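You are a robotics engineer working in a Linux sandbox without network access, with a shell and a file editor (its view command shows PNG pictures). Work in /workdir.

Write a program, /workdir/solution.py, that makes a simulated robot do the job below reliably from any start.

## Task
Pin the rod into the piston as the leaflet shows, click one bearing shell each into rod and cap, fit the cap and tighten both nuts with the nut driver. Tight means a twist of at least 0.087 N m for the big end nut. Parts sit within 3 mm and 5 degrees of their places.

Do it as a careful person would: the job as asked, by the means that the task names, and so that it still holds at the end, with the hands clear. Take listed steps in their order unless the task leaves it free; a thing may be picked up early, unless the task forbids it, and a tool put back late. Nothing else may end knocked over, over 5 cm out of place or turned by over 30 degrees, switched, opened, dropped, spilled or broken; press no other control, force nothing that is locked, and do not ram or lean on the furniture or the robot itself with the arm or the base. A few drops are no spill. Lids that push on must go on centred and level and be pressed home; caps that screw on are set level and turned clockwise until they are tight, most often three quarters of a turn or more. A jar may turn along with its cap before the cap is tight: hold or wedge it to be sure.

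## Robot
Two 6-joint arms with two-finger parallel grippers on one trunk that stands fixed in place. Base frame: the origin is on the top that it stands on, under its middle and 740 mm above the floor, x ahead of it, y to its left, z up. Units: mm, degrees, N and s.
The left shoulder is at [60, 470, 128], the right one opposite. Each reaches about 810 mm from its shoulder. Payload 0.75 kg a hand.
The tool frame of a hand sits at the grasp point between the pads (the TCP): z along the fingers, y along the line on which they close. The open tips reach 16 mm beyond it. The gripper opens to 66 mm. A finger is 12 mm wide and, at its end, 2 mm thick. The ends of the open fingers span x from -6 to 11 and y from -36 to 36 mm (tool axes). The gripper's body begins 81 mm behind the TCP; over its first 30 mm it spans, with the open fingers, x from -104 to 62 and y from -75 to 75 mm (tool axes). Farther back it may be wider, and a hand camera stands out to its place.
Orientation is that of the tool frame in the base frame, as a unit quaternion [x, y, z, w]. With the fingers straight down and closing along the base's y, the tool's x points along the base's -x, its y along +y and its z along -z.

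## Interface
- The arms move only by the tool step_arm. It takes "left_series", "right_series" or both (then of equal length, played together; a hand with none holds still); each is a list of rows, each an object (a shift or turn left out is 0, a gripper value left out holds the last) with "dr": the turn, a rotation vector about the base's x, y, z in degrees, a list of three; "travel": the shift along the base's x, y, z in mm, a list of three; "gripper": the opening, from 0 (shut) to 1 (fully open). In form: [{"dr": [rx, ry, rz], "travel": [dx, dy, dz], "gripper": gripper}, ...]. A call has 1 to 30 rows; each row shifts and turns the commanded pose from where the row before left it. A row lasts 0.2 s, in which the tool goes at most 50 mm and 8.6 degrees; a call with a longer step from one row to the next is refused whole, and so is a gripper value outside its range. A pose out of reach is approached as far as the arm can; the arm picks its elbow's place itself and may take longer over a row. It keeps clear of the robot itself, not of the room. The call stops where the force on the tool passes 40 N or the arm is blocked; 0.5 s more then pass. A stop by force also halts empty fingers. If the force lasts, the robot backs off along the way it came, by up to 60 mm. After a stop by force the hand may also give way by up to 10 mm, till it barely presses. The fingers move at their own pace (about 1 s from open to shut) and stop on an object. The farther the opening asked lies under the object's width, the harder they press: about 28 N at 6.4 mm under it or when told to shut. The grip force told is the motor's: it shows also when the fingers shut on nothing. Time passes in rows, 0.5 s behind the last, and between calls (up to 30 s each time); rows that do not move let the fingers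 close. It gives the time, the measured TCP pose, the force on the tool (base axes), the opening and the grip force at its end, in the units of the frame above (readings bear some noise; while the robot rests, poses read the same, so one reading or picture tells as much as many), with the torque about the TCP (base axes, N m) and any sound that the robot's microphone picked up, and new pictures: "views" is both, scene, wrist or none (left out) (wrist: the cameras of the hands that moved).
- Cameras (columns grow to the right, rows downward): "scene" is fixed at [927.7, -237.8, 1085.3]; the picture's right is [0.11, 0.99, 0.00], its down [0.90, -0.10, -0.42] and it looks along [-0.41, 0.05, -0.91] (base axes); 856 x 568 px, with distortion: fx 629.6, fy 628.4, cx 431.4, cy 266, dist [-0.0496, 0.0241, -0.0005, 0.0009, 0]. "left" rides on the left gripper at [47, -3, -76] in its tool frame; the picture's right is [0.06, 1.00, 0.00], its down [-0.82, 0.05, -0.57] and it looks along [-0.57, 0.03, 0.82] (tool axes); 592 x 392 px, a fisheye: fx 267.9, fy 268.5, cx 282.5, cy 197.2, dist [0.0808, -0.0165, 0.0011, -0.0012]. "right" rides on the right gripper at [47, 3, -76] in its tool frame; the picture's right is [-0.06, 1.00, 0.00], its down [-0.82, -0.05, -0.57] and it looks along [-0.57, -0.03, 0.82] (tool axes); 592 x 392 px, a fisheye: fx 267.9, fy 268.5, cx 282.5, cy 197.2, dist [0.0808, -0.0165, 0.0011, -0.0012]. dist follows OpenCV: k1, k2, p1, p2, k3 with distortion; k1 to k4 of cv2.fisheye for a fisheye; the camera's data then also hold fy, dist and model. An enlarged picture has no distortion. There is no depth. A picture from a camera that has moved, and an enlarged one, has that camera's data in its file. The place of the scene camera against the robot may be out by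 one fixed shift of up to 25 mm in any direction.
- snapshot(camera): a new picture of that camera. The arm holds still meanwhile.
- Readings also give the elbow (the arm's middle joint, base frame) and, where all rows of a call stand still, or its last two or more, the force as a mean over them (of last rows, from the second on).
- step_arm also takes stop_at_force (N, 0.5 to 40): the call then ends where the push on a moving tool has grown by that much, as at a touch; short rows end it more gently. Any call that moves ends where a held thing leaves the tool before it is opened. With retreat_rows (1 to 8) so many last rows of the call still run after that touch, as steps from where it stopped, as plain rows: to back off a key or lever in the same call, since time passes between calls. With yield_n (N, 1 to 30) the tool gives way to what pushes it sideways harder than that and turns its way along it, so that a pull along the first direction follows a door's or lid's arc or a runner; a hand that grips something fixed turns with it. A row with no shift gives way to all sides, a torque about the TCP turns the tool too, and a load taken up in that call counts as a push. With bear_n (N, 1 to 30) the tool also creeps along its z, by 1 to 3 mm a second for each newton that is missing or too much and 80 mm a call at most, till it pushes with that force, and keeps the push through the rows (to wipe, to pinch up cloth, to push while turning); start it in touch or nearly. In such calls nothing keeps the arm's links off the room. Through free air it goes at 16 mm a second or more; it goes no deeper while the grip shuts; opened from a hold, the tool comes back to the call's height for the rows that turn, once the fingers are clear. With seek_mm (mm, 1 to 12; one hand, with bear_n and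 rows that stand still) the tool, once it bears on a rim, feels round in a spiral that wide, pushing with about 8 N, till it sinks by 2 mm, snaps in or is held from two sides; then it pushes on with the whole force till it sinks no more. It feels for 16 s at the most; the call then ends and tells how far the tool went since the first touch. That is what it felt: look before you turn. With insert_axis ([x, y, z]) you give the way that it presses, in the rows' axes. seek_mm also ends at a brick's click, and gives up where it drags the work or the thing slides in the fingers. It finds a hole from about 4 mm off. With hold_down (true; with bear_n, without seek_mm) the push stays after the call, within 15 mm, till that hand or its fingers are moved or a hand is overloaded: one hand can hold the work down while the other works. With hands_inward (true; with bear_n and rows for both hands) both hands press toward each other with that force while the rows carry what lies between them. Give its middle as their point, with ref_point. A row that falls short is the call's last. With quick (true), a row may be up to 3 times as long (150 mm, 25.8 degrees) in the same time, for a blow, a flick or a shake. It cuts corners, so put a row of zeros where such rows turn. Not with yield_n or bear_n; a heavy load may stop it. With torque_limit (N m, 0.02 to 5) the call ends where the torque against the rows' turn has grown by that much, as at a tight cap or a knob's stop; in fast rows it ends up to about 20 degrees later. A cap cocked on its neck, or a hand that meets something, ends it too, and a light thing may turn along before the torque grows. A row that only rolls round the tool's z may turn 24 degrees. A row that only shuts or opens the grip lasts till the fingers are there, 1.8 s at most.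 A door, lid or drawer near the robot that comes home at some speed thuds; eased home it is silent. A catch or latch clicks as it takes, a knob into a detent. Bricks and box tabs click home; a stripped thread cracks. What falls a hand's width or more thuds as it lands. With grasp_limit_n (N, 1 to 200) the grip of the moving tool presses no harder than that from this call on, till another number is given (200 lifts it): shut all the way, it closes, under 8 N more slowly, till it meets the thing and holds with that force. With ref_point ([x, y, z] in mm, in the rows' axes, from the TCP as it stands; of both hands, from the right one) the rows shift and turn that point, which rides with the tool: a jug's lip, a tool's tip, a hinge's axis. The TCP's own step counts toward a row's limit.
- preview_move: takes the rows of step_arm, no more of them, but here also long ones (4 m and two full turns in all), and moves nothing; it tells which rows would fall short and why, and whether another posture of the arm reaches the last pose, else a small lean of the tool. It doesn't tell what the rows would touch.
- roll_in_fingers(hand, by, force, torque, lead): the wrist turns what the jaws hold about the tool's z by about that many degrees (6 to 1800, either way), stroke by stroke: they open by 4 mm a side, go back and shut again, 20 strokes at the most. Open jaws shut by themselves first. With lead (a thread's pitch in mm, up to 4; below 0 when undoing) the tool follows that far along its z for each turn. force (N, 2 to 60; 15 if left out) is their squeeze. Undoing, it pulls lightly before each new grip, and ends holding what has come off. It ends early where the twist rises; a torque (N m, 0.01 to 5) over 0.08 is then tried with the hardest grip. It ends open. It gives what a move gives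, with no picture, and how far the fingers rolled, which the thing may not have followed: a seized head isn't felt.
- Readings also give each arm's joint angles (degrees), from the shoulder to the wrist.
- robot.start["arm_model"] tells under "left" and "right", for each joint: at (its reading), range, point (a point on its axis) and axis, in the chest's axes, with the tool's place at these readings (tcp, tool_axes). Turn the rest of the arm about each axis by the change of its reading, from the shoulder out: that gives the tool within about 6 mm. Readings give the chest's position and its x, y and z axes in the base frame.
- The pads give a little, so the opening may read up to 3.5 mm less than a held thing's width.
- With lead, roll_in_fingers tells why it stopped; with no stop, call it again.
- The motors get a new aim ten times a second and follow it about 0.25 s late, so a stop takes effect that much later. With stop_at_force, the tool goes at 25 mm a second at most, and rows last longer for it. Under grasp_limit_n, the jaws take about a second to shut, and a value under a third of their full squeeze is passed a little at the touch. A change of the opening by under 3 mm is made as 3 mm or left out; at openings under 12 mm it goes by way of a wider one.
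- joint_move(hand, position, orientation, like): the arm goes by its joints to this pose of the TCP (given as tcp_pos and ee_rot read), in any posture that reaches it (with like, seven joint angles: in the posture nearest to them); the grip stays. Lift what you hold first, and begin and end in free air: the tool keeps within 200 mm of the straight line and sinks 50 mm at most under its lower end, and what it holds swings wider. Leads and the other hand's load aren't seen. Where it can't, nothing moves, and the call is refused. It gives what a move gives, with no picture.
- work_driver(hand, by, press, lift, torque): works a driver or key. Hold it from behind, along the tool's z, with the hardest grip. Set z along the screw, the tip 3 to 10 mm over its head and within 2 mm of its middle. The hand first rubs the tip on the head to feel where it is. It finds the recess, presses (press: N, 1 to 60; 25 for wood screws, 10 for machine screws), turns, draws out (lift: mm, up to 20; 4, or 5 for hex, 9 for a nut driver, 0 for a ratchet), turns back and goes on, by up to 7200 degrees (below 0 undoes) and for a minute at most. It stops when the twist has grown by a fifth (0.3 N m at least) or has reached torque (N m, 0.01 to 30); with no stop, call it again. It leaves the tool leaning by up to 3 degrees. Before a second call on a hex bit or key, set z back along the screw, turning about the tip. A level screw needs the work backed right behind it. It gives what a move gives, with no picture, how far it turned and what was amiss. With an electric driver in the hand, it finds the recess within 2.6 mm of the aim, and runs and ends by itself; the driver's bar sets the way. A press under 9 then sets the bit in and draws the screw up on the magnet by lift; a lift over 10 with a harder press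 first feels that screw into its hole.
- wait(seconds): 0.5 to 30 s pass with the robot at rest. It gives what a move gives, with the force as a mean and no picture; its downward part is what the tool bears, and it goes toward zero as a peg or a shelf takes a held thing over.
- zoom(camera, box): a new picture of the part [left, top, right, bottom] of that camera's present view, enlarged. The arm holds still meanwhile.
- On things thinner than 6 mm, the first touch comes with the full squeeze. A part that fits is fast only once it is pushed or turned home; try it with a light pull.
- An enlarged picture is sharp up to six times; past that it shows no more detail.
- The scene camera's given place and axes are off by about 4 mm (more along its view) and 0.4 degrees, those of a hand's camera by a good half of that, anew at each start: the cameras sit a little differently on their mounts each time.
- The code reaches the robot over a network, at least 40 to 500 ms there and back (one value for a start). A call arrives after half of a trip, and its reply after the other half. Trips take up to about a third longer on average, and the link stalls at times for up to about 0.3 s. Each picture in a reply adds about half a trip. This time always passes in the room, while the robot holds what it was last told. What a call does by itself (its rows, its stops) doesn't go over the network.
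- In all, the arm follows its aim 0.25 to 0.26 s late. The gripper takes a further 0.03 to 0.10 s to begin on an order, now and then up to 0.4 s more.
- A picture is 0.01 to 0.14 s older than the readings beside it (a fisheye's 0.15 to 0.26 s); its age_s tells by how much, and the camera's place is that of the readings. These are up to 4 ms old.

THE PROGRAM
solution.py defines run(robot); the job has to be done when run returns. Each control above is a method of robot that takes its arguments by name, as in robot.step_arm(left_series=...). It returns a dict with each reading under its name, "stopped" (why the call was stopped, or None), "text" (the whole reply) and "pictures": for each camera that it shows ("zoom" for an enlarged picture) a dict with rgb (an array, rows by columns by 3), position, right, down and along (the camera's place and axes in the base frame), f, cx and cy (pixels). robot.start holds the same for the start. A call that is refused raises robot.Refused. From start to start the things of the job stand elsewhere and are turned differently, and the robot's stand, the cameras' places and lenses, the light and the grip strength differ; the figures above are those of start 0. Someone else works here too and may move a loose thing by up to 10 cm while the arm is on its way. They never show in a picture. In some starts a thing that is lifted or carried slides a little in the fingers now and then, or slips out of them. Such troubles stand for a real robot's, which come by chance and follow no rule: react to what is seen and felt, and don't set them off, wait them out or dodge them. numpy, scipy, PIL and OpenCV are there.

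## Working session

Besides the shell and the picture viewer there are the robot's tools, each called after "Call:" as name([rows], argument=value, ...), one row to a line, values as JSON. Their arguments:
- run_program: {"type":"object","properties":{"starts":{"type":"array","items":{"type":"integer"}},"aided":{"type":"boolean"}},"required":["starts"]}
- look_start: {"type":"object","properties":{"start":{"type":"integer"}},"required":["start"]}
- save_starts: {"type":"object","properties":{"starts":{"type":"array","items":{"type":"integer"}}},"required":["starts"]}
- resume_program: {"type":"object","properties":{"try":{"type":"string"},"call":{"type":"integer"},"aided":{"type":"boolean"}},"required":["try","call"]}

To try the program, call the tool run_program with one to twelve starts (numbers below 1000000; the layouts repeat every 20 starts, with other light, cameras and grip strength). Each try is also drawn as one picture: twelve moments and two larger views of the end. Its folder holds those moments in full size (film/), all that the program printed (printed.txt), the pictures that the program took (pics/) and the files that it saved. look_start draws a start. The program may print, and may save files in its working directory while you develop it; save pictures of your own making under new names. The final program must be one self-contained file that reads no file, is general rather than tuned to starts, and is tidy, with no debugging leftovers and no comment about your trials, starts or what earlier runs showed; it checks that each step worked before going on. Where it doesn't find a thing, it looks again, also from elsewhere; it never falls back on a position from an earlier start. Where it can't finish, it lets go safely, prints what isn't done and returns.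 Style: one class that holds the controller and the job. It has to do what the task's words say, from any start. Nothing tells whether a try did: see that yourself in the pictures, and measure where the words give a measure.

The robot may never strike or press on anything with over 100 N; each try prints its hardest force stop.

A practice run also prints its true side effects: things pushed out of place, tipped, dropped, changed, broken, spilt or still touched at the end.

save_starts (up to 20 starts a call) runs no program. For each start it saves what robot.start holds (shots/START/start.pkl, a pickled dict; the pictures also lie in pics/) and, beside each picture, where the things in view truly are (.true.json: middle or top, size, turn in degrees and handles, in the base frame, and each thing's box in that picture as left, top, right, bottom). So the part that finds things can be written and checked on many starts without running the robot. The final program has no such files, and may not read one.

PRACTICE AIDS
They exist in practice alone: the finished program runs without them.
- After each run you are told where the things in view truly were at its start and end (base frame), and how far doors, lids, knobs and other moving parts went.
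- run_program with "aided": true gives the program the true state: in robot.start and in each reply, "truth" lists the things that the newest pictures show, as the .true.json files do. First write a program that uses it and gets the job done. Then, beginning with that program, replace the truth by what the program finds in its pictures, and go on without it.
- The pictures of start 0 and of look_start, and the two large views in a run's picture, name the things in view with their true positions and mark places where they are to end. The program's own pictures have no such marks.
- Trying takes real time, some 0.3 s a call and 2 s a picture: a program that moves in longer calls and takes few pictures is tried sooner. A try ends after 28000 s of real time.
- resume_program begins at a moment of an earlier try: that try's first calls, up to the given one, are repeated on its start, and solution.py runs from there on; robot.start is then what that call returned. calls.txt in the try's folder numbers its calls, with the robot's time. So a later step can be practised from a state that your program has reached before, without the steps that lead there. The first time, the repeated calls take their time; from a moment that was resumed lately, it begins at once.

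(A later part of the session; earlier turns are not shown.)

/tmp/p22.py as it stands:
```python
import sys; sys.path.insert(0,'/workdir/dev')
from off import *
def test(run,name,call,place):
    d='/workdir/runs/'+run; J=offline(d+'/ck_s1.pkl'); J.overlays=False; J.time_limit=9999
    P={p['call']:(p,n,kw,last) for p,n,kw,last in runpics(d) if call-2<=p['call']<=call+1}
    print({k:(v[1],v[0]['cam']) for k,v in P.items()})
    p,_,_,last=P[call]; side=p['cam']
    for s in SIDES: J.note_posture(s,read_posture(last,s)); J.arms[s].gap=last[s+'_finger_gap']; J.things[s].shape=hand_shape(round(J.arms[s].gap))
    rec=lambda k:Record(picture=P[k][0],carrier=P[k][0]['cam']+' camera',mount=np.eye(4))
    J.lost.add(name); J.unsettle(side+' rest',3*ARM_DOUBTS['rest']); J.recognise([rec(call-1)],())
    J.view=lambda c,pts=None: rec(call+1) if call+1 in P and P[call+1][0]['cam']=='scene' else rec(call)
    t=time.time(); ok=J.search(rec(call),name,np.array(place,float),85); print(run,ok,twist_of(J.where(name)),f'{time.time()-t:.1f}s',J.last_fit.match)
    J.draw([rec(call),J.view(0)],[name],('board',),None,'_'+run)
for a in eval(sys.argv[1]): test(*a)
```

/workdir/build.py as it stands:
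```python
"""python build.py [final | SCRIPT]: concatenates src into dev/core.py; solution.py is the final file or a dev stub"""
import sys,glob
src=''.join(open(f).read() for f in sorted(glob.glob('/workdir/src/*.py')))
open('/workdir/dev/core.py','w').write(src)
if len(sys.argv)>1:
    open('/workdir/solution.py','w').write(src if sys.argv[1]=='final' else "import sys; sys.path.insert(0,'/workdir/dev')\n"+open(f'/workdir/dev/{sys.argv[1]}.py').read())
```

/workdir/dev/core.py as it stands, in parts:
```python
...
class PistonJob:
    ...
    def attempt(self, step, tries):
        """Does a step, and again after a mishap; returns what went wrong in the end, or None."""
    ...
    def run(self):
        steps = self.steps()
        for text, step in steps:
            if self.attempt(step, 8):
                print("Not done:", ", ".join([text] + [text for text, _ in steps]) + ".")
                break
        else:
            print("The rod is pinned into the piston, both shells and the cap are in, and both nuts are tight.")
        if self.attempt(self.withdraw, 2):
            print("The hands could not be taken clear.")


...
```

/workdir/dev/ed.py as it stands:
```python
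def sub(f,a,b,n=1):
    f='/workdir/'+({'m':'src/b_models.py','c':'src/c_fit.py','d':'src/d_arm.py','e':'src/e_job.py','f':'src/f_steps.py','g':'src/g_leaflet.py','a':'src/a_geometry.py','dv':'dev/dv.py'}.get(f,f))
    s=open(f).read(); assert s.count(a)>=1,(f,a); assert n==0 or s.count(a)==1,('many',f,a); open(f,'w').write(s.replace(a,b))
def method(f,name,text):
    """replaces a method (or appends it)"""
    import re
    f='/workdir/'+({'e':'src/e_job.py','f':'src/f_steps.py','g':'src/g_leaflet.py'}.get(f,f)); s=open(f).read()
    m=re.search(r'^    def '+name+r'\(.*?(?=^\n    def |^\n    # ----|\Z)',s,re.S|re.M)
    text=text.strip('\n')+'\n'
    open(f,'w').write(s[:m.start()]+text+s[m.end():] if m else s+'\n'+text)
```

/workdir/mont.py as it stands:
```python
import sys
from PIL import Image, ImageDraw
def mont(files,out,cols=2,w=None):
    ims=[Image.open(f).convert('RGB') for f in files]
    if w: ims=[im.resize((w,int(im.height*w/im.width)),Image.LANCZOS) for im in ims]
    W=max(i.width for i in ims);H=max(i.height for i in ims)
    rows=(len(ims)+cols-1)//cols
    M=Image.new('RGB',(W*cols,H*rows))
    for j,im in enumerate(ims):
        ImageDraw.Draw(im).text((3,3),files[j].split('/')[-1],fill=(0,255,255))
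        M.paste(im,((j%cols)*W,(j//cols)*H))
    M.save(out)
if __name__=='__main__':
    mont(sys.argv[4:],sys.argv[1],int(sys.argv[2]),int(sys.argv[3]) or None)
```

```bash
cd /workdir/dev; python /tmp/p22.py "[('063_start6','driver',256,(19,280,15)),('063_start6','driver',308,(-32,274,15))]"; ls /tmp/look_*063*; python mont.py /workdir/pics/m.png 1 1100 /tmp/look_*_063_start6.jpg
```

```text
{255: ('snapshot', 'left'), 256: ('zoom', 'left'), 257: ('zoom', 'scene')}
look left ok board:0.86/377 0.1s
rediscover driver False  0.2s
rediscover driver False  1.7s
063_start6 False [ 20. 280.  15.   0.   0.   0.] 1.5s {'board': (0.8198019801980198, 414), 'driver': (0.2608695652173913, 24)}
{307: ('snapshot', 'left'), 308: ('zoom', 'left'), 309: ('zoom', 'scene')}
look left ok board:0.92/203 0.1s
      left [ 0.07  0.76  0.13 -0.24 -0.09 -0.14]
rediscover driver False  0.4s
rediscover driver True [-18.04  11.8   39.06  94.5  -60.54 -44.63] 3.5s
rediscover driver True [ 0.86 -0.08  0.54 -1.46 -0.69  3.56] 1.1s
063_start6 True [  1.87 290.82  53.81  90.8  -62.85 -43.51] 3.3s {'board': (0.9218415417558886, 861), 'driver': (0.4770992366412214, 125)}
/tmp/look_-001_left_063_start13.jpg
/tmp/look_-001_left_063_start6.jpg
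/tmp/look_-001_scene_063_start13.jpg
/tmp/look_-001_scene_063_start6.jpg
python3.13: can't open file '/workdir/dev/mont.py': [Errno 2] No such file or directory
```

```bash
cd /workdir; python mont.py /workdir/pics/m.png 1 1100 /tmp/look_*_063_start6.jpg
```

```text
(no output)
```

View /workdir/pics/m.png

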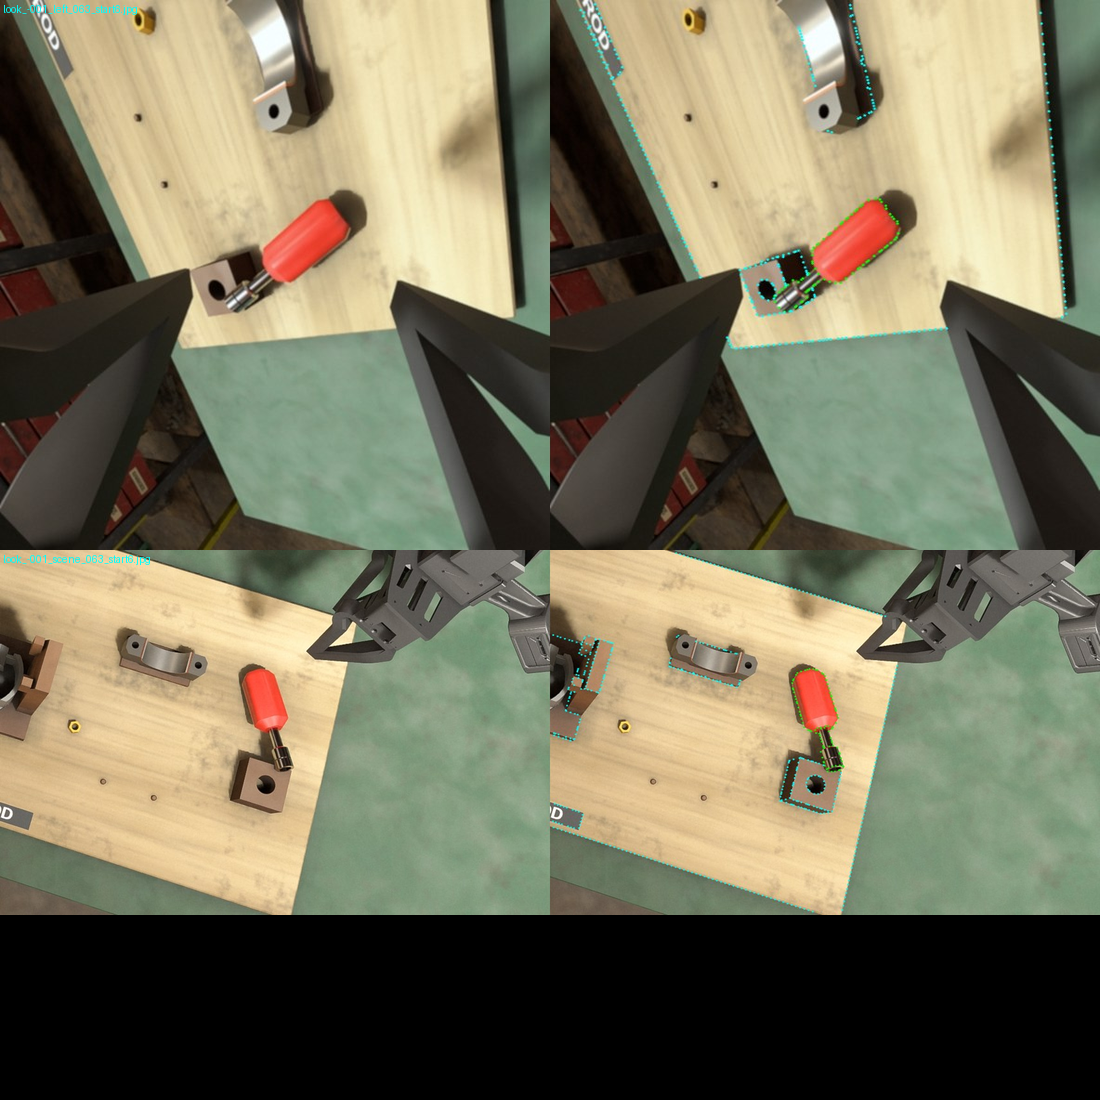

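```bash
cd /workdir/dev; (python dry.py 1-12 1,3,5,9,16 > /tmp/o1 2>&1 &) ; timeout 400 python /tmp/p16.py piston,cap,driver,rod 5 4 2>&1 | grep -v "^Trouble" | cut -c1-200; cat /tmp/o1 | cut -c1-420
```

```text
piston rest 0 lay 13 [110.  76.] yaw 157 ok 5s NONE 0.0|ls 15.6|ld 6.2
piston rest 0 lay 16 [-155.  104.] yaw -179 ok 2s rs 18.3|rd 10.3
piston rest 0 lay 6 [-137.  172.] yaw -18 ok 1s ls 17.4|ld 6.6
piston rest 0 lay 8 [ 10. 217.] yaw 118 ok 1s ls 16.6|ld 7.4
cap rest 0 lay 6 [-140.  179.] yaw 50 ok 0s lh 7.5|rd 1.2
cap rest 0 lay 19 [ -18. -121.] yaw -161 ok 15s NONE 0.0|rh 7.1|ld 0.6
cap rest 0 lay 14 [-159. -152.] yaw -26 ok 1s rh 7.2|ld 0.9
cap rest 0 lay 2 [ 72. -81.] yaw 144 ok 15s NONE 0.0|rh 7.1|ld 0.6
cap rest 1 lay 18 [-158. -230.] yaw 77 ok 1s rh 7.1|ld 1.0
cap rest 1 lay 11 [-105. -226.] yaw -144 ok 1s rh 7.2|ld 0.6
cap rest 1 lay 2 [-66. -67.] yaw -115 ok 0s ld 7.4
cap rest 1 lay 17 [ 52. 220.] yaw -106 ok 1s lh 8.3|rd 1.1
cap rest 2 lay 0 [-146. -229.] yaw 172 ok 1s rh 7.1|ld 0.7
cap rest 2 lay 6 [  1. 115.] yaw -157 ok 1s lh 7.5|rd 1.3
cap rest 2 lay 12 [-108.  245.] yaw -16 ok 1s lh 7.5|rd 1.3
cap rest 2 lay 9 [-81. -28.] yaw 17 ok 1s lh 7.3|rd 1.2
driver rest 0 lay 19 [ 93. -67.] yaw 0 ok 14s NONE 0.0|rh 14.6|ld 2.9
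driver rest 0 lay 0 [-144. -143.] yaw -143 ok 1s rh 14.0|ld 2.4
driver rest 0 lay 1 [ 96. -63.] yaw 151 ok 14s NONE 0.0|rh 8.5|ld 2.9
driver rest 0 lay 19 [-153. -172.] yaw 48 ok 2s rh 21.0|ld 2.5
rod rest 0 lay 13 [-155. -216.] yaw -114 ok 2s rh 11.3|ld 4.2
rod rest 0 lay 7 [-156.  250.] yaw -116 ok 1s ld 9.5
rod rest 0 lay 5 [-105.  237.] yaw -154 ok 2s lh 9.7|rd 4.3
rod rest 0 lay 3 [-139. -144.] yaw 108 ok 17s NONE 0.0|rh 19.6|lh 12.3|rd 7.5
1 done 30s len 30.9 piston rs 19.1 | piston rd 9.1 | rod rh 17.1 | rod lh 10.1 | rod rd 5.1 | pin rh 10.4 | pin ld 3.7 | shell 2 rd 6.0 | shell 1 rh 7.5 | shell 1 ld 0.5 | cap lh 7.5 | cap rd 1.2 | nut 2 ld 4.1 | nut 1 ld 5.6 | driver ld 3.9 | driver ld 3.8 | driver ld 4.3
3 done 34s len 29.0 piston rs 19.1 | piston rd 9.1 | rod rh 19.3 | rod lh 12.3 | rod rd 7.3 | pin rh 10.8 | pin ld 4.0 | shell 2 rd 6.0 | shell 1 rh 7.5 | shell 1 ld 0.5 | cap lh 7.5 | cap rd 1.2 | nut 2 ls 14.2 | nut 2 ld 4.0 | nut 1 ls 15.0 | nut 1 ld 5.0 | driver ld 3.7 | driver ld 3.9 | driver ld 4.4
5 done 32s len 31.2 piston ls 19.4 | piston ld 9.5 | rod rh 16.7 | rod lh 9.7 | rod rd 4.3 | pin rh 9.5 | pin ld 3.2 | shell 2 rd 0.9 | shell 1 rh 7.0 | shell 1 ld 0.4 | cap lh 7.0 | cap rd 0.6 | nut 2 ls 14.2 | nut 2 ld 4.3 | nut 1 rs 14.3 | nut 1 rd 4.0 | driver ld 3.9 | driver rd 3.5 | driver ld 4.6
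```

```bash
cd /workdir; sleep 45; cut -c1-420 /tmp/o1 | tail -2; cd dev; python - <<'E'
from ed import *
sub('g','self.attempt(self.withdraw, 2)','self.attempt(self.withdraw, 4)')
E
cd ..; python build.py full; cat solution.py
```

```text
5 done 32s len 31.2 piston ls 19.4 | piston ld 9.5 | rod rh 16.7 | rod lh 9.7 | rod rd 4.3 | pin rh 9.5 | pin ld 3.2 | shell 2 rd 0.9 | shell 1 rh 7.0 | shell 1 ld 0.4 | cap lh 7.0 | cap rd 0.6 | nut 2 ls 14.2 | nut 2 ld 4.3 | nut 1 rs 14.3 | nut 1 rd 4.0 | driver ld 3.9 | driver rd 3.5 | driver ld 4.6
9 done 20s len 29.5 piston ls 19.3 | piston ld 8.0 | rod rh 12.8 | rod ld 3.7 | pin rh 8.5 | pin ld 1.9 | shell 2 rd 4.7 | shell 1 rh 7.4 | shell 1 ld 0.4 | cap lh 7.1 | cap rd 1.3 | nut 2 ld 5.1 | nut 1 rs 14.5 | nut 1 rd 4.3 | driver ld 3.8 | driver rd 3.9 | driver ld 5.4
import sys; sys.path.insert(0,'/workdir/dev')
from dv import *
def run(robot):
    begin(robot).run()
```

```bash
sleep 20; cut -c1-520 /tmp/o1 | tail -1; pgrep -fa dry.py
```

```text
16 done 60s len 36.9 piston rs 22.5 | piston rs 18.3 | piston rd 13.5 | rod rh 8.1 | rod ld 1.6 | pin rh 47.5 | pin lh 13.9 | pin rd 2.6 | shell 2 rh 8.4 | shell 2 ld 4.6 | shell 1 rh 15.8 | shell 1 lh 8.3 | shell 1 rd 2.1 | cap rh 9.1 | cap ld 2.0 | nut 2 NONE 0.0 | nut 2 ld 4.3 | nut 1 NONE 0.0 | nut 1 ld 4.5 | driver ld 3.8 | driver ld 3.3 | driver ld 4.0
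```

Call:
run_program(starts=[96,45,22,23,24,26,28,29])

```text
start 96: the program ran to its end; ended at 1454 s after 833 calls; force stops 0; side effects: none; picture: runs/064_start96/film.png
truly, at the start (base frame, mm): forged piston rod middle [435.0, -173.0, 100.0], turned 135.0 degrees; wrist pin middle [520.0, -74.0, 35.0], turned 135.0 degrees; big end cap middle [209.0, 53.0, 34.0], turned 135.0 degrees; bearing shell middle [605.0, -159.0, 35.0], turned 135.0 degrees; bearing shell middle [534.0, -230.0, 35.0], turned 135.0 degrees; big end nut middle [542.0, 12.0, 5.0], turned -102.0 degrees; slipper piston middle [371.0, -11.0, 41.0], turned 135.0 degrees; stubby nut driver middle [187.0, 202.0, 64.0], turned 135.0 degrees; piston parts board middle [357.0, -25.0, 81.0], turned 135.0 degrees; piston leaflet middle [183.0, -277.0, 133.0], turned 138.0 degrees
truly, at the end (base frame, mm): forged piston rod middle [372.0, -11.0, 113.0], turned 135.0 degrees; wrist pin middle [475.0, -292.0, 24.0], turned 35.0 degrees; big end cap middle [209.0, 53.0, 34.0], turned 135.0 degrees; bearing shell middle [606.0, -159.0, 35.0], turned 135.0 degrees; bearing shell middle [535.0, -230.0, 35.0], turned 135.0 degrees; big end nut middle [492.0, -69.0, 20.0], turned 152.0 degrees; big end nut middle [542.0, 12.0, 5.0], turned -102.0 degrees; piston leaflet middle [179.0, -280.0, 133.0], turned 138.0 degrees; stubby nut driver middle [187.0, 201.0, 64.0], turned 135.0 degrees
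Trouble: the pin does not come to lie right in a hand.
Trouble: the pin slipped out of the fingers.
Trouble: the pin does not come to lie right in a hand.
Trouble: the pin does not come to lie right in a hand.
Trouble: the pin does not come to lie right in a hand.
Trouble: the pin slipped out of the fingers.
Trouble: the pin does not come to lie right in a hand.
Trouble: the pin does not come to lie right in a hand.
Not done: putting the pin in, pushing the pin home, clicking a shell into the rod, clicking a shell into the cap, fitting the cap, starting the nut 1, starting the nut 2, tightening the nut 1, tightening the nut 2, putting the driver back.

start 45: the program crashed; ended at 2301 s after 855 calls; force stops 0; side effects: none; picture: runs/064_start45/film.png
truly, at the start (base frame, mm): forged piston rod middle [435.0, -180.0, 100.0], turned 90.0 degrees; wrist pin middle [565.0, -170.0, 35.0], turned 90.0 degrees; big end cap middle [435.0, 140.0, 34.0], turned 90.0 degrees; bearing shell middle [565.0, -290.0, 35.0], turned 90.0 degrees; bearing shell middle [465.0, -290.0, 35.0], turned 90.0 degrees; big end nut middle [554.0, -208.0, 20.0], turned 14.0 degrees; big end nut middle [548.0, 139.0, 20.0], turned -94.0 degrees; piston leaflet middle [206.0, 44.0, 133.0], turned 93.0 degrees; mailer leaflet middle [183.0, -910.0, 173.0], turned 90.0 degrees; stubby nut driver middle [525.0, 260.0, 64.0], turned 90.0 degrees; slipper piston middle [505.0, -20.0, 41.0], turned 90.0 degrees; piston parts board middle [485.0, -20.0, 81.0], turned 90.0 degrees; cylinder head leaflet middle [-23.0, -910.0, 173.0], turned 90.0 degrees
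truly, at the end (base frame, mm): forged piston rod middle [427.0, -193.0, 121.0], turned -173.0 degrees; wrist pin middle [565.0, -170.0, 35.0], turned 90.0 degrees; big end cap middle [435.0, 140.0, 34.0], turned 90.0 degrees; bearing shell middle [565.0, -290.0, 35.0], turned 90.0 degrees; bearing shell middle [465.0, -290.0, 35.0], turned 90.0 degrees; big end nut middle [554.0, -208.0, 20.0], turned 14.0 degrees; big end nut middle [548.0, 139.0, 20.0], turned -94.0 degrees; stubby nut driver middle [525.0, 260.0, 64.0], turned 90.0 degrees; piston leaflet middle [206.0, 44.0, 133.0], turned 93.0 degrees
s("rod", self.rod_seat() @ HALVES, 3, 3) and norm(self.rod_offset()[1:]) < 1.8:
       ~~~~~~~~~^^^^^^^^^^^^^^^^^^^^^^^^^^^^^^^^^^^^^^^
  File "/workdir/dev/core.py", line 2138, in sits
    self.locate(name)
    ~~~~~~~~~~~^^^^^^
  File "/workdir/dev/dv.py", line 94, in locate
    l=name in s.lost; super().locate(name)
                      ~~~~~~~~~~~~~~^^^^^^
  File "/workdir/dev/core.py", line 2095, in locate
    or any(self.inspect(name, place) for place in apart(self.likely_places(name), 8)))
       ~~~^^^^^^^^^^^^^^^^^^^^^^^^^^^^^^^^^^^^^^^^^^^^^^^^^^^^^^^^^^^^^^^^^^^^^^^^^^^
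  File "/workdir/dev/core.py", line 2095, in <genexpr>
    or any(self.inspect(name, place) for place in apart(self.likely_places(name), 8)))
           ~~~~~~~~~~~~^^^^^^^^^^^^^
  File "/workdir/dev/dv.py", line 88, in inspect
    s.log('inspect',name,np.round(place)); return super().inspect(name,place)
                                                  ~~~~~~~~~~~~~~~^^^^^^^^^^^^
  File "/workdir/dev/core.py", line 2114, in inspect
    cameras = filter(None, (self.look_over(place + 5 * Z, distance), "scene"))
                            ~~~~~~~~~~~~~~^^^^^^^^^^^^^^^^^^^^^^^^^
  File "/workdir/dev/core.py", line 1729, in look_over
    self.park(OTHER[side])
    ~~~~~~~~~^^^^^^^^^^^^^
  File "/workdir/dev/core.py", line 1692, in park
    self.travel(side, PARKING[side], margin=30)
    ~~~~~~~~~~~^^^^^^^^^^^^^^^^^^^^^^^^^^^^^^^^
  File "/workdir/dev/dv.py", line 60, in travel
    t=time.process_time(); n=s.robot.n; super().travel(side,goal,*a,**o); s.log('travel',side,describe(s.things[side].pose),f'{time.process_time()-t:.1f}s')
                                        ~~~~~~~~~~~~~~^^^^^^^^^^^^^^^^^^
  File "/workdir/dev/core.py", line 1685, in travel
    stopped = self.follow(side, way, 30 if self.load(side) else 45, gaps={0: gap})["stopped"]
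              ~~~~~~~~~~~^^^^^^^^^^^^^^^^^^^^^^^^^^^^^^^^^^^^^^^^^^^^^^^^^^^^^^^^^
  File "/workdir/dev/core.py", line 1528, in follow
    return self.play(side, self.commands(side, way), **options)
           ~~~~~~~~~^^^^^^^^^^^^^^^^^^^^^^^^^^^^^^^^^^^^^^^^^^^
  File "/workdir/dev/core.py", line 1490, in play
    reply = self.take_in(self.robot.step_arm(**{side + "_series": list(part)}, **options))
  File "/workdir/dev/dv.py", line 15, in take_in
    if s.t>s.time_limit: s.log('TIME LIMIT'); raise TimeoutError('dev time limit')
                                              ^^^^^^^^^^^^^^^^^^^^^^^^^^^^^^^^^^^^
TimeoutError: dev time limit

start 22: the program ran to its end; ended at 1414 s after 955 calls; force stops 0; side effects: none; picture: runs/064_start22/film.png
truly, at the start (base frame, mm): forged piston rod middle [485.0, -130.0, 100.0], turned 90.0 degrees; wrist pin middle [615.0, -120.0, 35.0], turned 90.0 degrees; big end cap middle [485.0, 190.0, 34.0], turned 90.0 degrees; bearing shell middle [615.0, -240.0, 35.0], turned 90.0 degrees; bearing shell middle [515.0, -240.0, 35.0], turned 90.0 degrees; big end nut middle [568.0, 195.0, 20.0], turned 159.0 degrees; big end nut middle [492.0, 128.0, 20.0], turned 19.0 degrees; mailer leaflet middle [234.0, -860.0, 173.0], turned 90.0 degrees; piston leaflet middle [207.0, -28.0, 133.0], turned 87.0 degrees; cylinder head leaflet middle [28.0, -860.0, 173.0], turned 90.0 degrees; piston parts board middle [535.0, 30.0, 81.0], turned 90.0 degrees; slipper piston middle [555.0, 30.0, 41.0], turned 90.0 degrees; stubby nut driver middle [575.0, 310.0, 64.0], turned 90.0 degrees
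truly, at the end (base frame, mm): forged piston rod middle [556.0, 30.0, 113.0], turned 90.0 degrees; wrist pin middle [556.0, 31.0, 46.0], turned -90.0 degrees; big end cap middle [556.0, 29.0, 180.0], turned -91.0 degrees; bearing shell middle [556.0, 29.0, 177.0], turned -91.0 degrees; bearing shell middle [556.0, 29.0, 154.0], turned 89.0 degrees; big end nut middle [556.0, 59.0, 194.0], turned -179.0 degrees; big end nut middle [555.0, -3.0, 193.0], turned 45.0 degrees; stubby nut driver middle [575.0, 310.0, 64.0], turned 91.0 degrees; piston leaflet middle [207.0, -28.0, 133.0], turned 87.0 degrees
The rod is pinned into the piston, both shells and the cap are in, and both nuts are tight.

start 23: the program ran to its end; ended at 1801 s after 1512 calls; force stops 0; side effects: none; picture: runs/064_start23/film.png
truly, at the start (base frame, mm): forged piston rod middle [485.0, -130.0, 100.0], turned 90.0 degrees; wrist pin middle [615.0, -120.0, 35.0], turned 90.0 degrees; big end cap middle [485.0, 190.0, 34.0], turned 90.0 degrees; bearing shell middle [615.0, -240.0, 35.0], turned 90.0 degrees; bearing shell middle [515.0, -240.0, 35.0], turned 90.0 degrees; big end nut middle [391.0, 171.0, 20.0], turned 81.0 degrees; big end nut middle [421.0, 230.0, 20.0], turned -148.0 degrees; mailer leaflet middle [233.0, -860.0, 173.0], turned 90.0 degrees; piston leaflet middle [223.0, -9.0, 133.0], turned 77.0 degrees; stubby nut driver middle [575.0, 310.0, 64.0], turned 90.0 degrees; cylinder head leaflet middle [27.0, -860.0, 173.0], turned 90.0 degrees; piston parts board middle [535.0, 30.0, 81.0], turned 90.0 degrees; slipper piston middle [555.0, 30.0, 41.0], turned 90.0 degrees
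truly, at the end (base frame, mm): forged piston rod middle [527.0, 39.0, 113.0], turned 92.0 degrees; big end cap middle [528.0, 41.0, 180.0], turned -88.0 degrees; bearing shell middle [527.0, 40.0, 154.0], turned 92.0 degrees; big end nut middle [517.0, 207.0, 20.0], turned -178.0 degrees; big end nut middle [526.0, 72.0, 199.0], turned -15.0 degrees; stubby nut driver middle [539.0, 319.0, 64.0], turned 92.0 degrees; piston leaflet middle [217.0, -10.0, 133.0], turned 79.0 degrees
Trouble: the shell 2 slipped out of the fingers.
Trouble: the shell 2 slipped out of the fingers.
Trouble: the fingers missed the shell 2.
Trouble: the nut 1 has moved.
Trouble: the nut 1 slipped out of the fingers.
Trouble: the nut 1 does not take to its stud.
Trouble: the nut 1 does not take to its stud.
Trouble: the nut 1 does not take to its stud.
Trouble: the nut 1 does not take to its stud.
Trouble: the nut 1 does not take to its stud.
Trouble: the nut 1 does not take to its stud.
Not done: starting the nut 1, starting the nut 2, tightening the nut 1, tightening the nut 2, putting the driver back.

start 24: the program ran to its end; ended at 1499 s after 983 calls; force stops 0; side effects: none; picture: runs/064_start24/film.png
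truly, at the start (base frame, mm): forged piston rod middle [485.0, -130.0, 100.0], turned 90.0 degrees; wrist pin middle [615.0, -120.0, 35.0], turned 90.0 degrees; big end cap middle [485.0, 190.0, 34.0], turned 90.0 degrees; bearing shell middle [615.0, -240.0, 35.0], turned 90.0 degrees; bearing shell middle [515.0, -240.0, 35.0], turned 90.0 degrees; big end nut middle [423.0, 219.0, 20.0], turned -119.0 degrees; big end nut middle [568.0, 191.0, 20.0], turned -89.0 degrees; piston leaflet middle [206.0, 124.0, 133.0], turned 101.0 degrees; mailer leaflet middle [233.0, -860.0, 173.0], turned 90.0 degrees; piston parts board middle [535.0, 30.0, 81.0], turned 90.0 degrees; slipper piston middle [555.0, 30.0, 41.0], turned 90.0 degrees; stubby nut driver middle [575.0, 310.0, 64.0], turned 90.0 degrees; cylinder head leaflet middle [27.0, -860.0, 173.0], turned 90.0 degrees
truly, at the end (base frame, mm): forged piston rod middle [555.0, 30.0, 113.0], turned 89.0 degrees; big end cap middle [555.0, 31.0, 180.0], turned -92.0 degrees; bearing shell middle [555.0, 31.0, 177.0], turned -92.0 degrees; bearing shell middle [555.0, 31.0, 153.0], turned 88.0 degrees; big end nut middle [556.0, 63.0, 193.0], turned -62.0 degrees; big end nut middle [554.0, 1.0, 194.0], turned -32.0 degrees; piston leaflet middle [206.0, 124.0, 133.0], turned 101.0 degrees; stubby nut driver middle [575.0, 310.0, 64.0], turned 149.0 degrees
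The rod is pinned into the piston, both shells and the cap are in, and both nuts are tight.

start 26: the program ran to its end; ended at 2082 s after 1190 calls; force stops 0; side effects: none; picture: runs/064_start26/film.png
truly, at the start (base frame, mm): forged piston rod middle [485.0, -130.0, 100.0], turned 90.0 degrees; wrist pin middle [615.0, -120.0, 35.0], turned 90.0 degrees; big end cap middle [485.0, 190.0, 34.0], turned 90.0 degrees; bearing shell middle [615.0, -240.0, 35.0], turned 90.0 degrees; bearing shell middle [515.0, -240.0, 35.0], turned 90.0 degrees; big end nut middle [523.0, 273.0, 20.0], turned 137.0 degrees; big end nut middle [420.0, -43.0, 20.0], turned 40.0 degrees; mailer leaflet middle [234.0, -860.0, 173.0], turned 90.0 degrees; piston leaflet middle [231.0, -62.0, 133.0], turned 95.0 degrees; cylinder head leaflet middle [28.0, -860.0, 173.0], turned 90.0 degrees; piston parts board middle [535.0, 30.0, 81.0], turned 90.0 degrees; slipper piston middle [555.0, 30.0, 41.0], turned 90.0 degrees; stubby nut driver middle [575.0, 310.0, 64.0], turned 90.0 degrees
truly, at the end (base frame, mm): forged piston rod middle [555.0, 30.0, 113.0], turned 89.0 degrees; big end cap middle [556.0, 29.0, 180.0], turned -91.0 degrees; bearing shell middle [556.0, 29.0, 177.0], turned -91.0 degrees; bearing shell middle [555.0, 30.0, 154.0], turned 90.0 degrees; big end nut middle [556.0, 60.0, 194.0], turned 120.0 degrees; big end nut middle [555.0, -2.0, 194.0], turned 61.0 degrees; stubby nut driver middle [574.0, 310.0, 64.0], turned 120.0 degrees; piston leaflet middle [231.0, -62.0, 133.0], turned 95.0 degrees
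Trouble: the piston is not where it should be.
Trouble: the rod slipped out of the fingers.
Trouble: the rod slipped out of the fingers.
Trouble: the nut 1 is not where it should be.
The rod is pinned into the piston, both shells and the cap are in, and both nuts are tight.

start 28: the program ran to its end; ended at 1345 s after 932 calls; force stops 0; side effects: pr driver on the floor; picture: runs/064_start28/film.png
truly, at the start (base frame, mm): forged piston rod middle [485.0, -130.0, 100.0], turned 90.0 degrees; wrist pin middle [615.0, -120.0, 35.0], turned 90.0 degrees; big end cap middle [485.0, 190.0, 34.0], turned 90.0 degrees; bearing shell middle [615.0, -240.0, 35.0], turned 90.0 degrees; bearing shell middle [515.0, -240.0, 35.0], turned 90.0 degrees; big end nut middle [493.0, 260.0, 20.0], turned -132.0 degrees; big end nut middle [458.0, 118.0, 20.0], turned -163.0 degrees; mailer leaflet middle [233.0, -860.0, 173.0], turned 90.0 degrees; piston leaflet middle [198.0, 94.0, 133.0], turned 94.0 degrees; piston parts board middle [535.0, 30.0, 81.0], turned 90.0 degrees; slipper piston middle [555.0, 30.0, 41.0], turned 90.0 degrees; cylinder head leaflet middle [27.0, -860.0, 173.0], turned 90.0 degrees; stubby nut driver middle [575.0, 310.0, 64.0], turned 90.0 degrees
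truly, at the end (base frame, mm): forged piston rod middle [556.0, 29.0, 113.0], turned 90.0 degrees; wrist pin middle [556.0, 30.0, 46.0], turned -90.0 degrees; big end cap middle [555.0, 29.0, 180.0], turned 90.0 degrees; bearing shell middle [555.0, 29.0, 177.0], turned 90.0 degrees; bearing shell middle [556.0, 29.0, 154.0], turned 90.0 degrees; big end nut middle [556.0, 60.0, 194.0], turned -115.0 degrees; big end nut middle [556.0, -2.0, 199.0], turned -167.0 degrees; piston leaflet middle [198.0, 94.0, 133.0], turned 94.0 degrees
Trouble: the cap slipped out of the fingers.
Trouble: the driver is not where it should be.
Trouble: no hand can bring the driver to its place.
Trouble: no hand can bring the driver to its place.
Trouble: no hand can bring the driver to its place.
Trouble: no hand can bring the driver to its place.
Trouble: no hand can bring the driver to its place.
Trouble: no hand can bring the driver to its place.
Trouble: no hand can bring the driver to its place.
Not done: tightening the nut 1, putting the driver back.

start 29: the program ran to its end; ended at 1398 s after 1036 calls; force stops 0; side effects: none; picture: runs/064_start29/film.png
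truly, at the start (base frame, mm): forged piston rod middle [485.0, -180.0, 100.0], turned 90.0 degrees; wrist pin middle [615.0, -170.0, 35.0], turned 90.0 degrees; big end cap middle [485.0, 140.0, 34.0], turned 90.0 degrees; bearing shell middle [615.0, -290.0, 35.0], turned 90.0 degrees; bearing shell middle [515.0, -290.0, 35.0], turned 90.0 degrees; big end nut middle [439.0, -3.0, 20.0], turned -80.0 degrees; big end nut middle [434.0, 139.0, 20.0], turned -79.0 degrees; mailer leaflet middle [233.0, -910.0, 173.0], turned 90.0 degrees; piston leaflet middle [212.0, -110.0, 133.0], turned 91.0 degrees; stubby nut driver middle [575.0, 260.0, 64.0], turned 90.0 degrees; piston parts board middle [535.0, -20.0, 81.0], turned 90.0 degrees; slipper piston middle [555.0, -20.0, 41.0], turned 90.0 degrees; cylinder head leaflet middle [27.0, -910.0, 173.0], turned 90.0 degrees
truly, at the end (base frame, mm): forged piston rod middle [555.0, -20.0, 113.0], turned 89.0 degrees; big end cap middle [555.0, -21.0, 180.0], turned 88.0 degrees; bearing shell middle [555.0, -21.0, 177.0], turned 88.0 degrees; bearing shell middle [555.0, -21.0, 154.0], turned 89.0 degrees; big end nut middle [555.0, -53.0, 193.0], turned -36.0 degrees; big end nut middle [556.0, 9.0, 194.0], turned -13.0 degrees; piston leaflet middle [212.0, -110.0, 133.0], turned 91.0 degrees; stubby nut driver middle [575.0, 260.0, 64.0], turned 60.0 degrees
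The rod is pinned into the piston, both shells and the cap are in, and both nuts are tight.
```

```bash
cd /workdir; for s in 96 45; do echo "=== $s"; grep -E "=== STEP|TROUBLE|SOUND|STOP|FAIL|located|NONE|choose|fingers" runs/064_start$s/log.txt | cut -c1-175 | head -64; done
```

```text
=== 96
[0 t0] === STEP 0 finding the parts
[30 t45] === STEP 1 turning the piston's open side to the robot
[30 t45] choose piston rs 20.8 4.2 tilt 56 head 29 x [-0.49 -0.27 -0.83] at [-25.  24.  72.] 0.1s
[43 t62] fingers right 0 -> 3.9 force 33.3
[57 t85] look right FAIL board:0.86/38 piston:0.40/239 0.4s
[64 t93] fingers right 12 -> 11.7 force 0.0
[65 t94] choose piston rd 17.1 4.2 tilt 52 head 77 x [-0.13 -0.6  -0.79] at [ -99. -257.   72.] 0.1s
[79 t114] fingers right 0 -> 3.7 force 33.1
[89 t138] look right FAIL board:0.72/207 piston:0.43/255 0.5s
[106 t154] fingers right 12 -> 11.6 force 0.0
[110 t156] === STEP 2 setting the rod into the piston
[110 t156] choose rod rh 8.1 20 tilt 10 head -90 x [ 0.    0.98 -0.17] at [ -70. -147.  137.] 0.4s
[123 t173] fingers right 0 -> 19.9 force 32.5
[134 t192] look left FAIL board:0.84/93 rod:0.23/88 0.7s
[145 t203] fingers left 0 -> 20.7 force 33.6
[147 t205] fingers right 29 -> 28.7 force 0.0
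[151 t211] choose rod ld 1.7 21 tilt 67 head -143 x [-0.32 -0.21  0.92] at [-92. -77. 255.] 0.1s
[174 t236] fingers left 30 -> 29.8 force 0.0
[178 t238] === STEP 3 putting the pin in
[178 t238] choose pin NONE 0.0 10.6s
[189 t280] fingers right 0 -> 16.8 force 33.5
[194 t283] choose pin NONE 0.0 6.5s
[201 t301] fingers right 37 -> 36.7 force 0.0
[202 t302] choose pin NONE 0.0 13.0s
[212 t332] fingers right 0 -> 16.7 force 33.3
[217 t336] choose pin NONE 0.0 6.6s
[224 t350] fingers right 37 -> 36.7 force 0.0
[225 t351] choose pin NONE 0.0 12.6s
[235 t376] fingers right 0 -> 16.7 force 33.2
[240 t380] choose pin NONE 0.0 7.0s
[247 t394] fingers right 37 -> 36.7 force 0.1
[248 t395] choose pin NONE 0.0 13.6s
[258 t421] fingers right 0 -> 16.7 force 33.2
[263 t425] TROUBLE Unfinished('the pin does not come to lie right in a hand') fetch:2012 < insert_pin:2254 < logged:70
[268 t427] choose pin NONE 0.0 6.6s
[275 t443] fingers right 37 -> 36.7 force 0.0
[276 t444] choose pin NONE 0.0 13.9s
[286 t472] fingers right 0 -> 16.7 force 32.9
[289 t474] STOP stopped (right hand): the held thing left the tool; the commanded pose is now the measured one
[289 t474] TROUBLE Unfinished('the pin slipped out of the fingers') miss_thing:1152 < take_in:1143 < take_in:19 < command:1536 < move:1550
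[293 t478] fingers right 37 -> 37.1 force 0.0
[303 t491] located pin [-125.83 -200.52   23.14    1.21    1.34   92.7 ]
[303 t491] choose pin NONE 0.0 13.7s
[313 t526] fingers right 0 -> 16.7 force 33.4
[318 t530] choose pin NONE 0.0 6.4s
[325 t544] fingers right 37 -> 36.7 force 0.2
[326 t544] choose pin NONE 0.0 13.7s
[338 t572] fingers right 0 -> 16.7 force 32.9
[343 t576] choose pin NONE 0.0 6.3s
[350 t589] fingers right 37 -> 36.7 force 0.0
[351 t590] choose pin NONE 0.0 12.4s
[361 t615] fingers right 0 -> 16.7 force 32.9
[366 t618] choose pin NONE 0.0 6.1s
[373 t632] fingers right 37 -> 36.7 force 0.1
[374 t633] choose pin NONE 0.0 12.5s
[384 t658] fingers right 0 -> 16.7 force 33.1
[389 t661] TROUBLE Unfinished('the pin does not come to lie right in a hand') fetch:2012 < insert_pin:2254 < logged:70
[394 t664] choose pin NONE 0.0 5.9s
[401 t678] fingers right 37 -> 36.7 force 0.1
[402 t679] choose pin NONE 0.0 12.5s
[412 t703] fingers right 0 -> 16.7 force 33.4
[417 t706] choose pin NONE 0.0 6.0s
[424 t719] fingers right 37 -> 36.7 force 0.0
[425 t720] choose pin NONE 0.0 11.7s
=== 45
[0 t0] === STEP 0 finding the parts
[30 t44] === STEP 1 turning the piston's open side to the robot
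[30 t44] choose piston ls 19.6 4.2 tilt 56 head -29 x [-0.49  0.27 -0.83] at [-25. -24.  72.] 0.1s
[43 t60] fingers left 0 -> 4.0 force 33.6
[60 t81] fingers left 12 -> 12.0 force 0.1
[61 t82] choose piston ld 9.4 4.2 tilt 52 head -118 x [ 0.29  0.54 -0.79] at [-80. 285.  72.] 0.1s
[77 t103] fingers left 0 -> 3.8 force 33.1
[80 t105] STOP stopped (left hand): the held thing left the tool; the commanded pose is now the measured one
[80 t105] TROUBLE Unfinished('the piston slipped out of the fingers') miss_thing:1152 < take_in:1143 < take_in:19 < command:1536 < move:1550
[83 t108] fingers left 12 -> 12.0 force 0.1
[94 t122] located piston [-54.39 261.59   0.22   0.12   0.13  93.57]
[94 t122] choose piston ld 9.3 4.2 tilt 52 head -116 x [ 0.26  0.56 -0.79] at [-80. 284.  72.] 0.1s
[108 t144] fingers left 0 -> 3.9 force 33.2
[118 t166] look left FAIL piston:0.47/278 board:0.89/235 0.5s
[141 t187] fingers left 12 -> 11.7 force 0.0
[145 t189] === STEP 2 setting the rod into the piston
[145 t189] choose rod rh 16.9 20 tilt 10 head 90 x [-0.    0.98  0.17] at [ -70. -172.  133.] 4.5s
[159 t214] fingers right 0 -> 19.9 force 32.7
[166 t224] STOP stopped in row 5 (right hand): the held thing left the tool; the commanded pose is now the measured one
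[166 t224] TROUBLE Unfinished('the rod slipped out of the fingers') miss_thing:1152 < take_in:1143 < take_in:19 < play:1490 < follow:1528
[170 t228] fingers right 29 -> 28.9 force 0.1
[202 t312] look left FAIL  0.1s
[207 t322] look left FAIL  0.1s
[307 t646] TROUBLE Unfinished('the rod is not to be found') check:1148 < locate:2096 < locate:94 < sits:2138 < set_rod:2217
[435 t1029] TROUBLE Unfinished('the rod is not to be found') check:1148 < locate:2096 < locate:94 < sits:2138 < set_rod:2217
[563 t1424] TROUBLE Unfinished('the rod is not to be found') check:1148 < locate:2096 < locate:94 < sits:2138 < set_rod:2217
[691 t1805] TROUBLE Unfinished('the rod is not to be found') check:1148 < locate:2096 < locate:94 < sits:2138 < set_rod:2217
[819 t2195] TROUBLE Unfinished('the rod is not to be found') check:1148 < locate:2096 < locate:94 < sits:2138 < set_rod:2217
[855 t2301] TROUBLE TimeoutError('dev time limit') take_in:15 < play:1490 < follow:1528 < travel:1685 < travel:60
```

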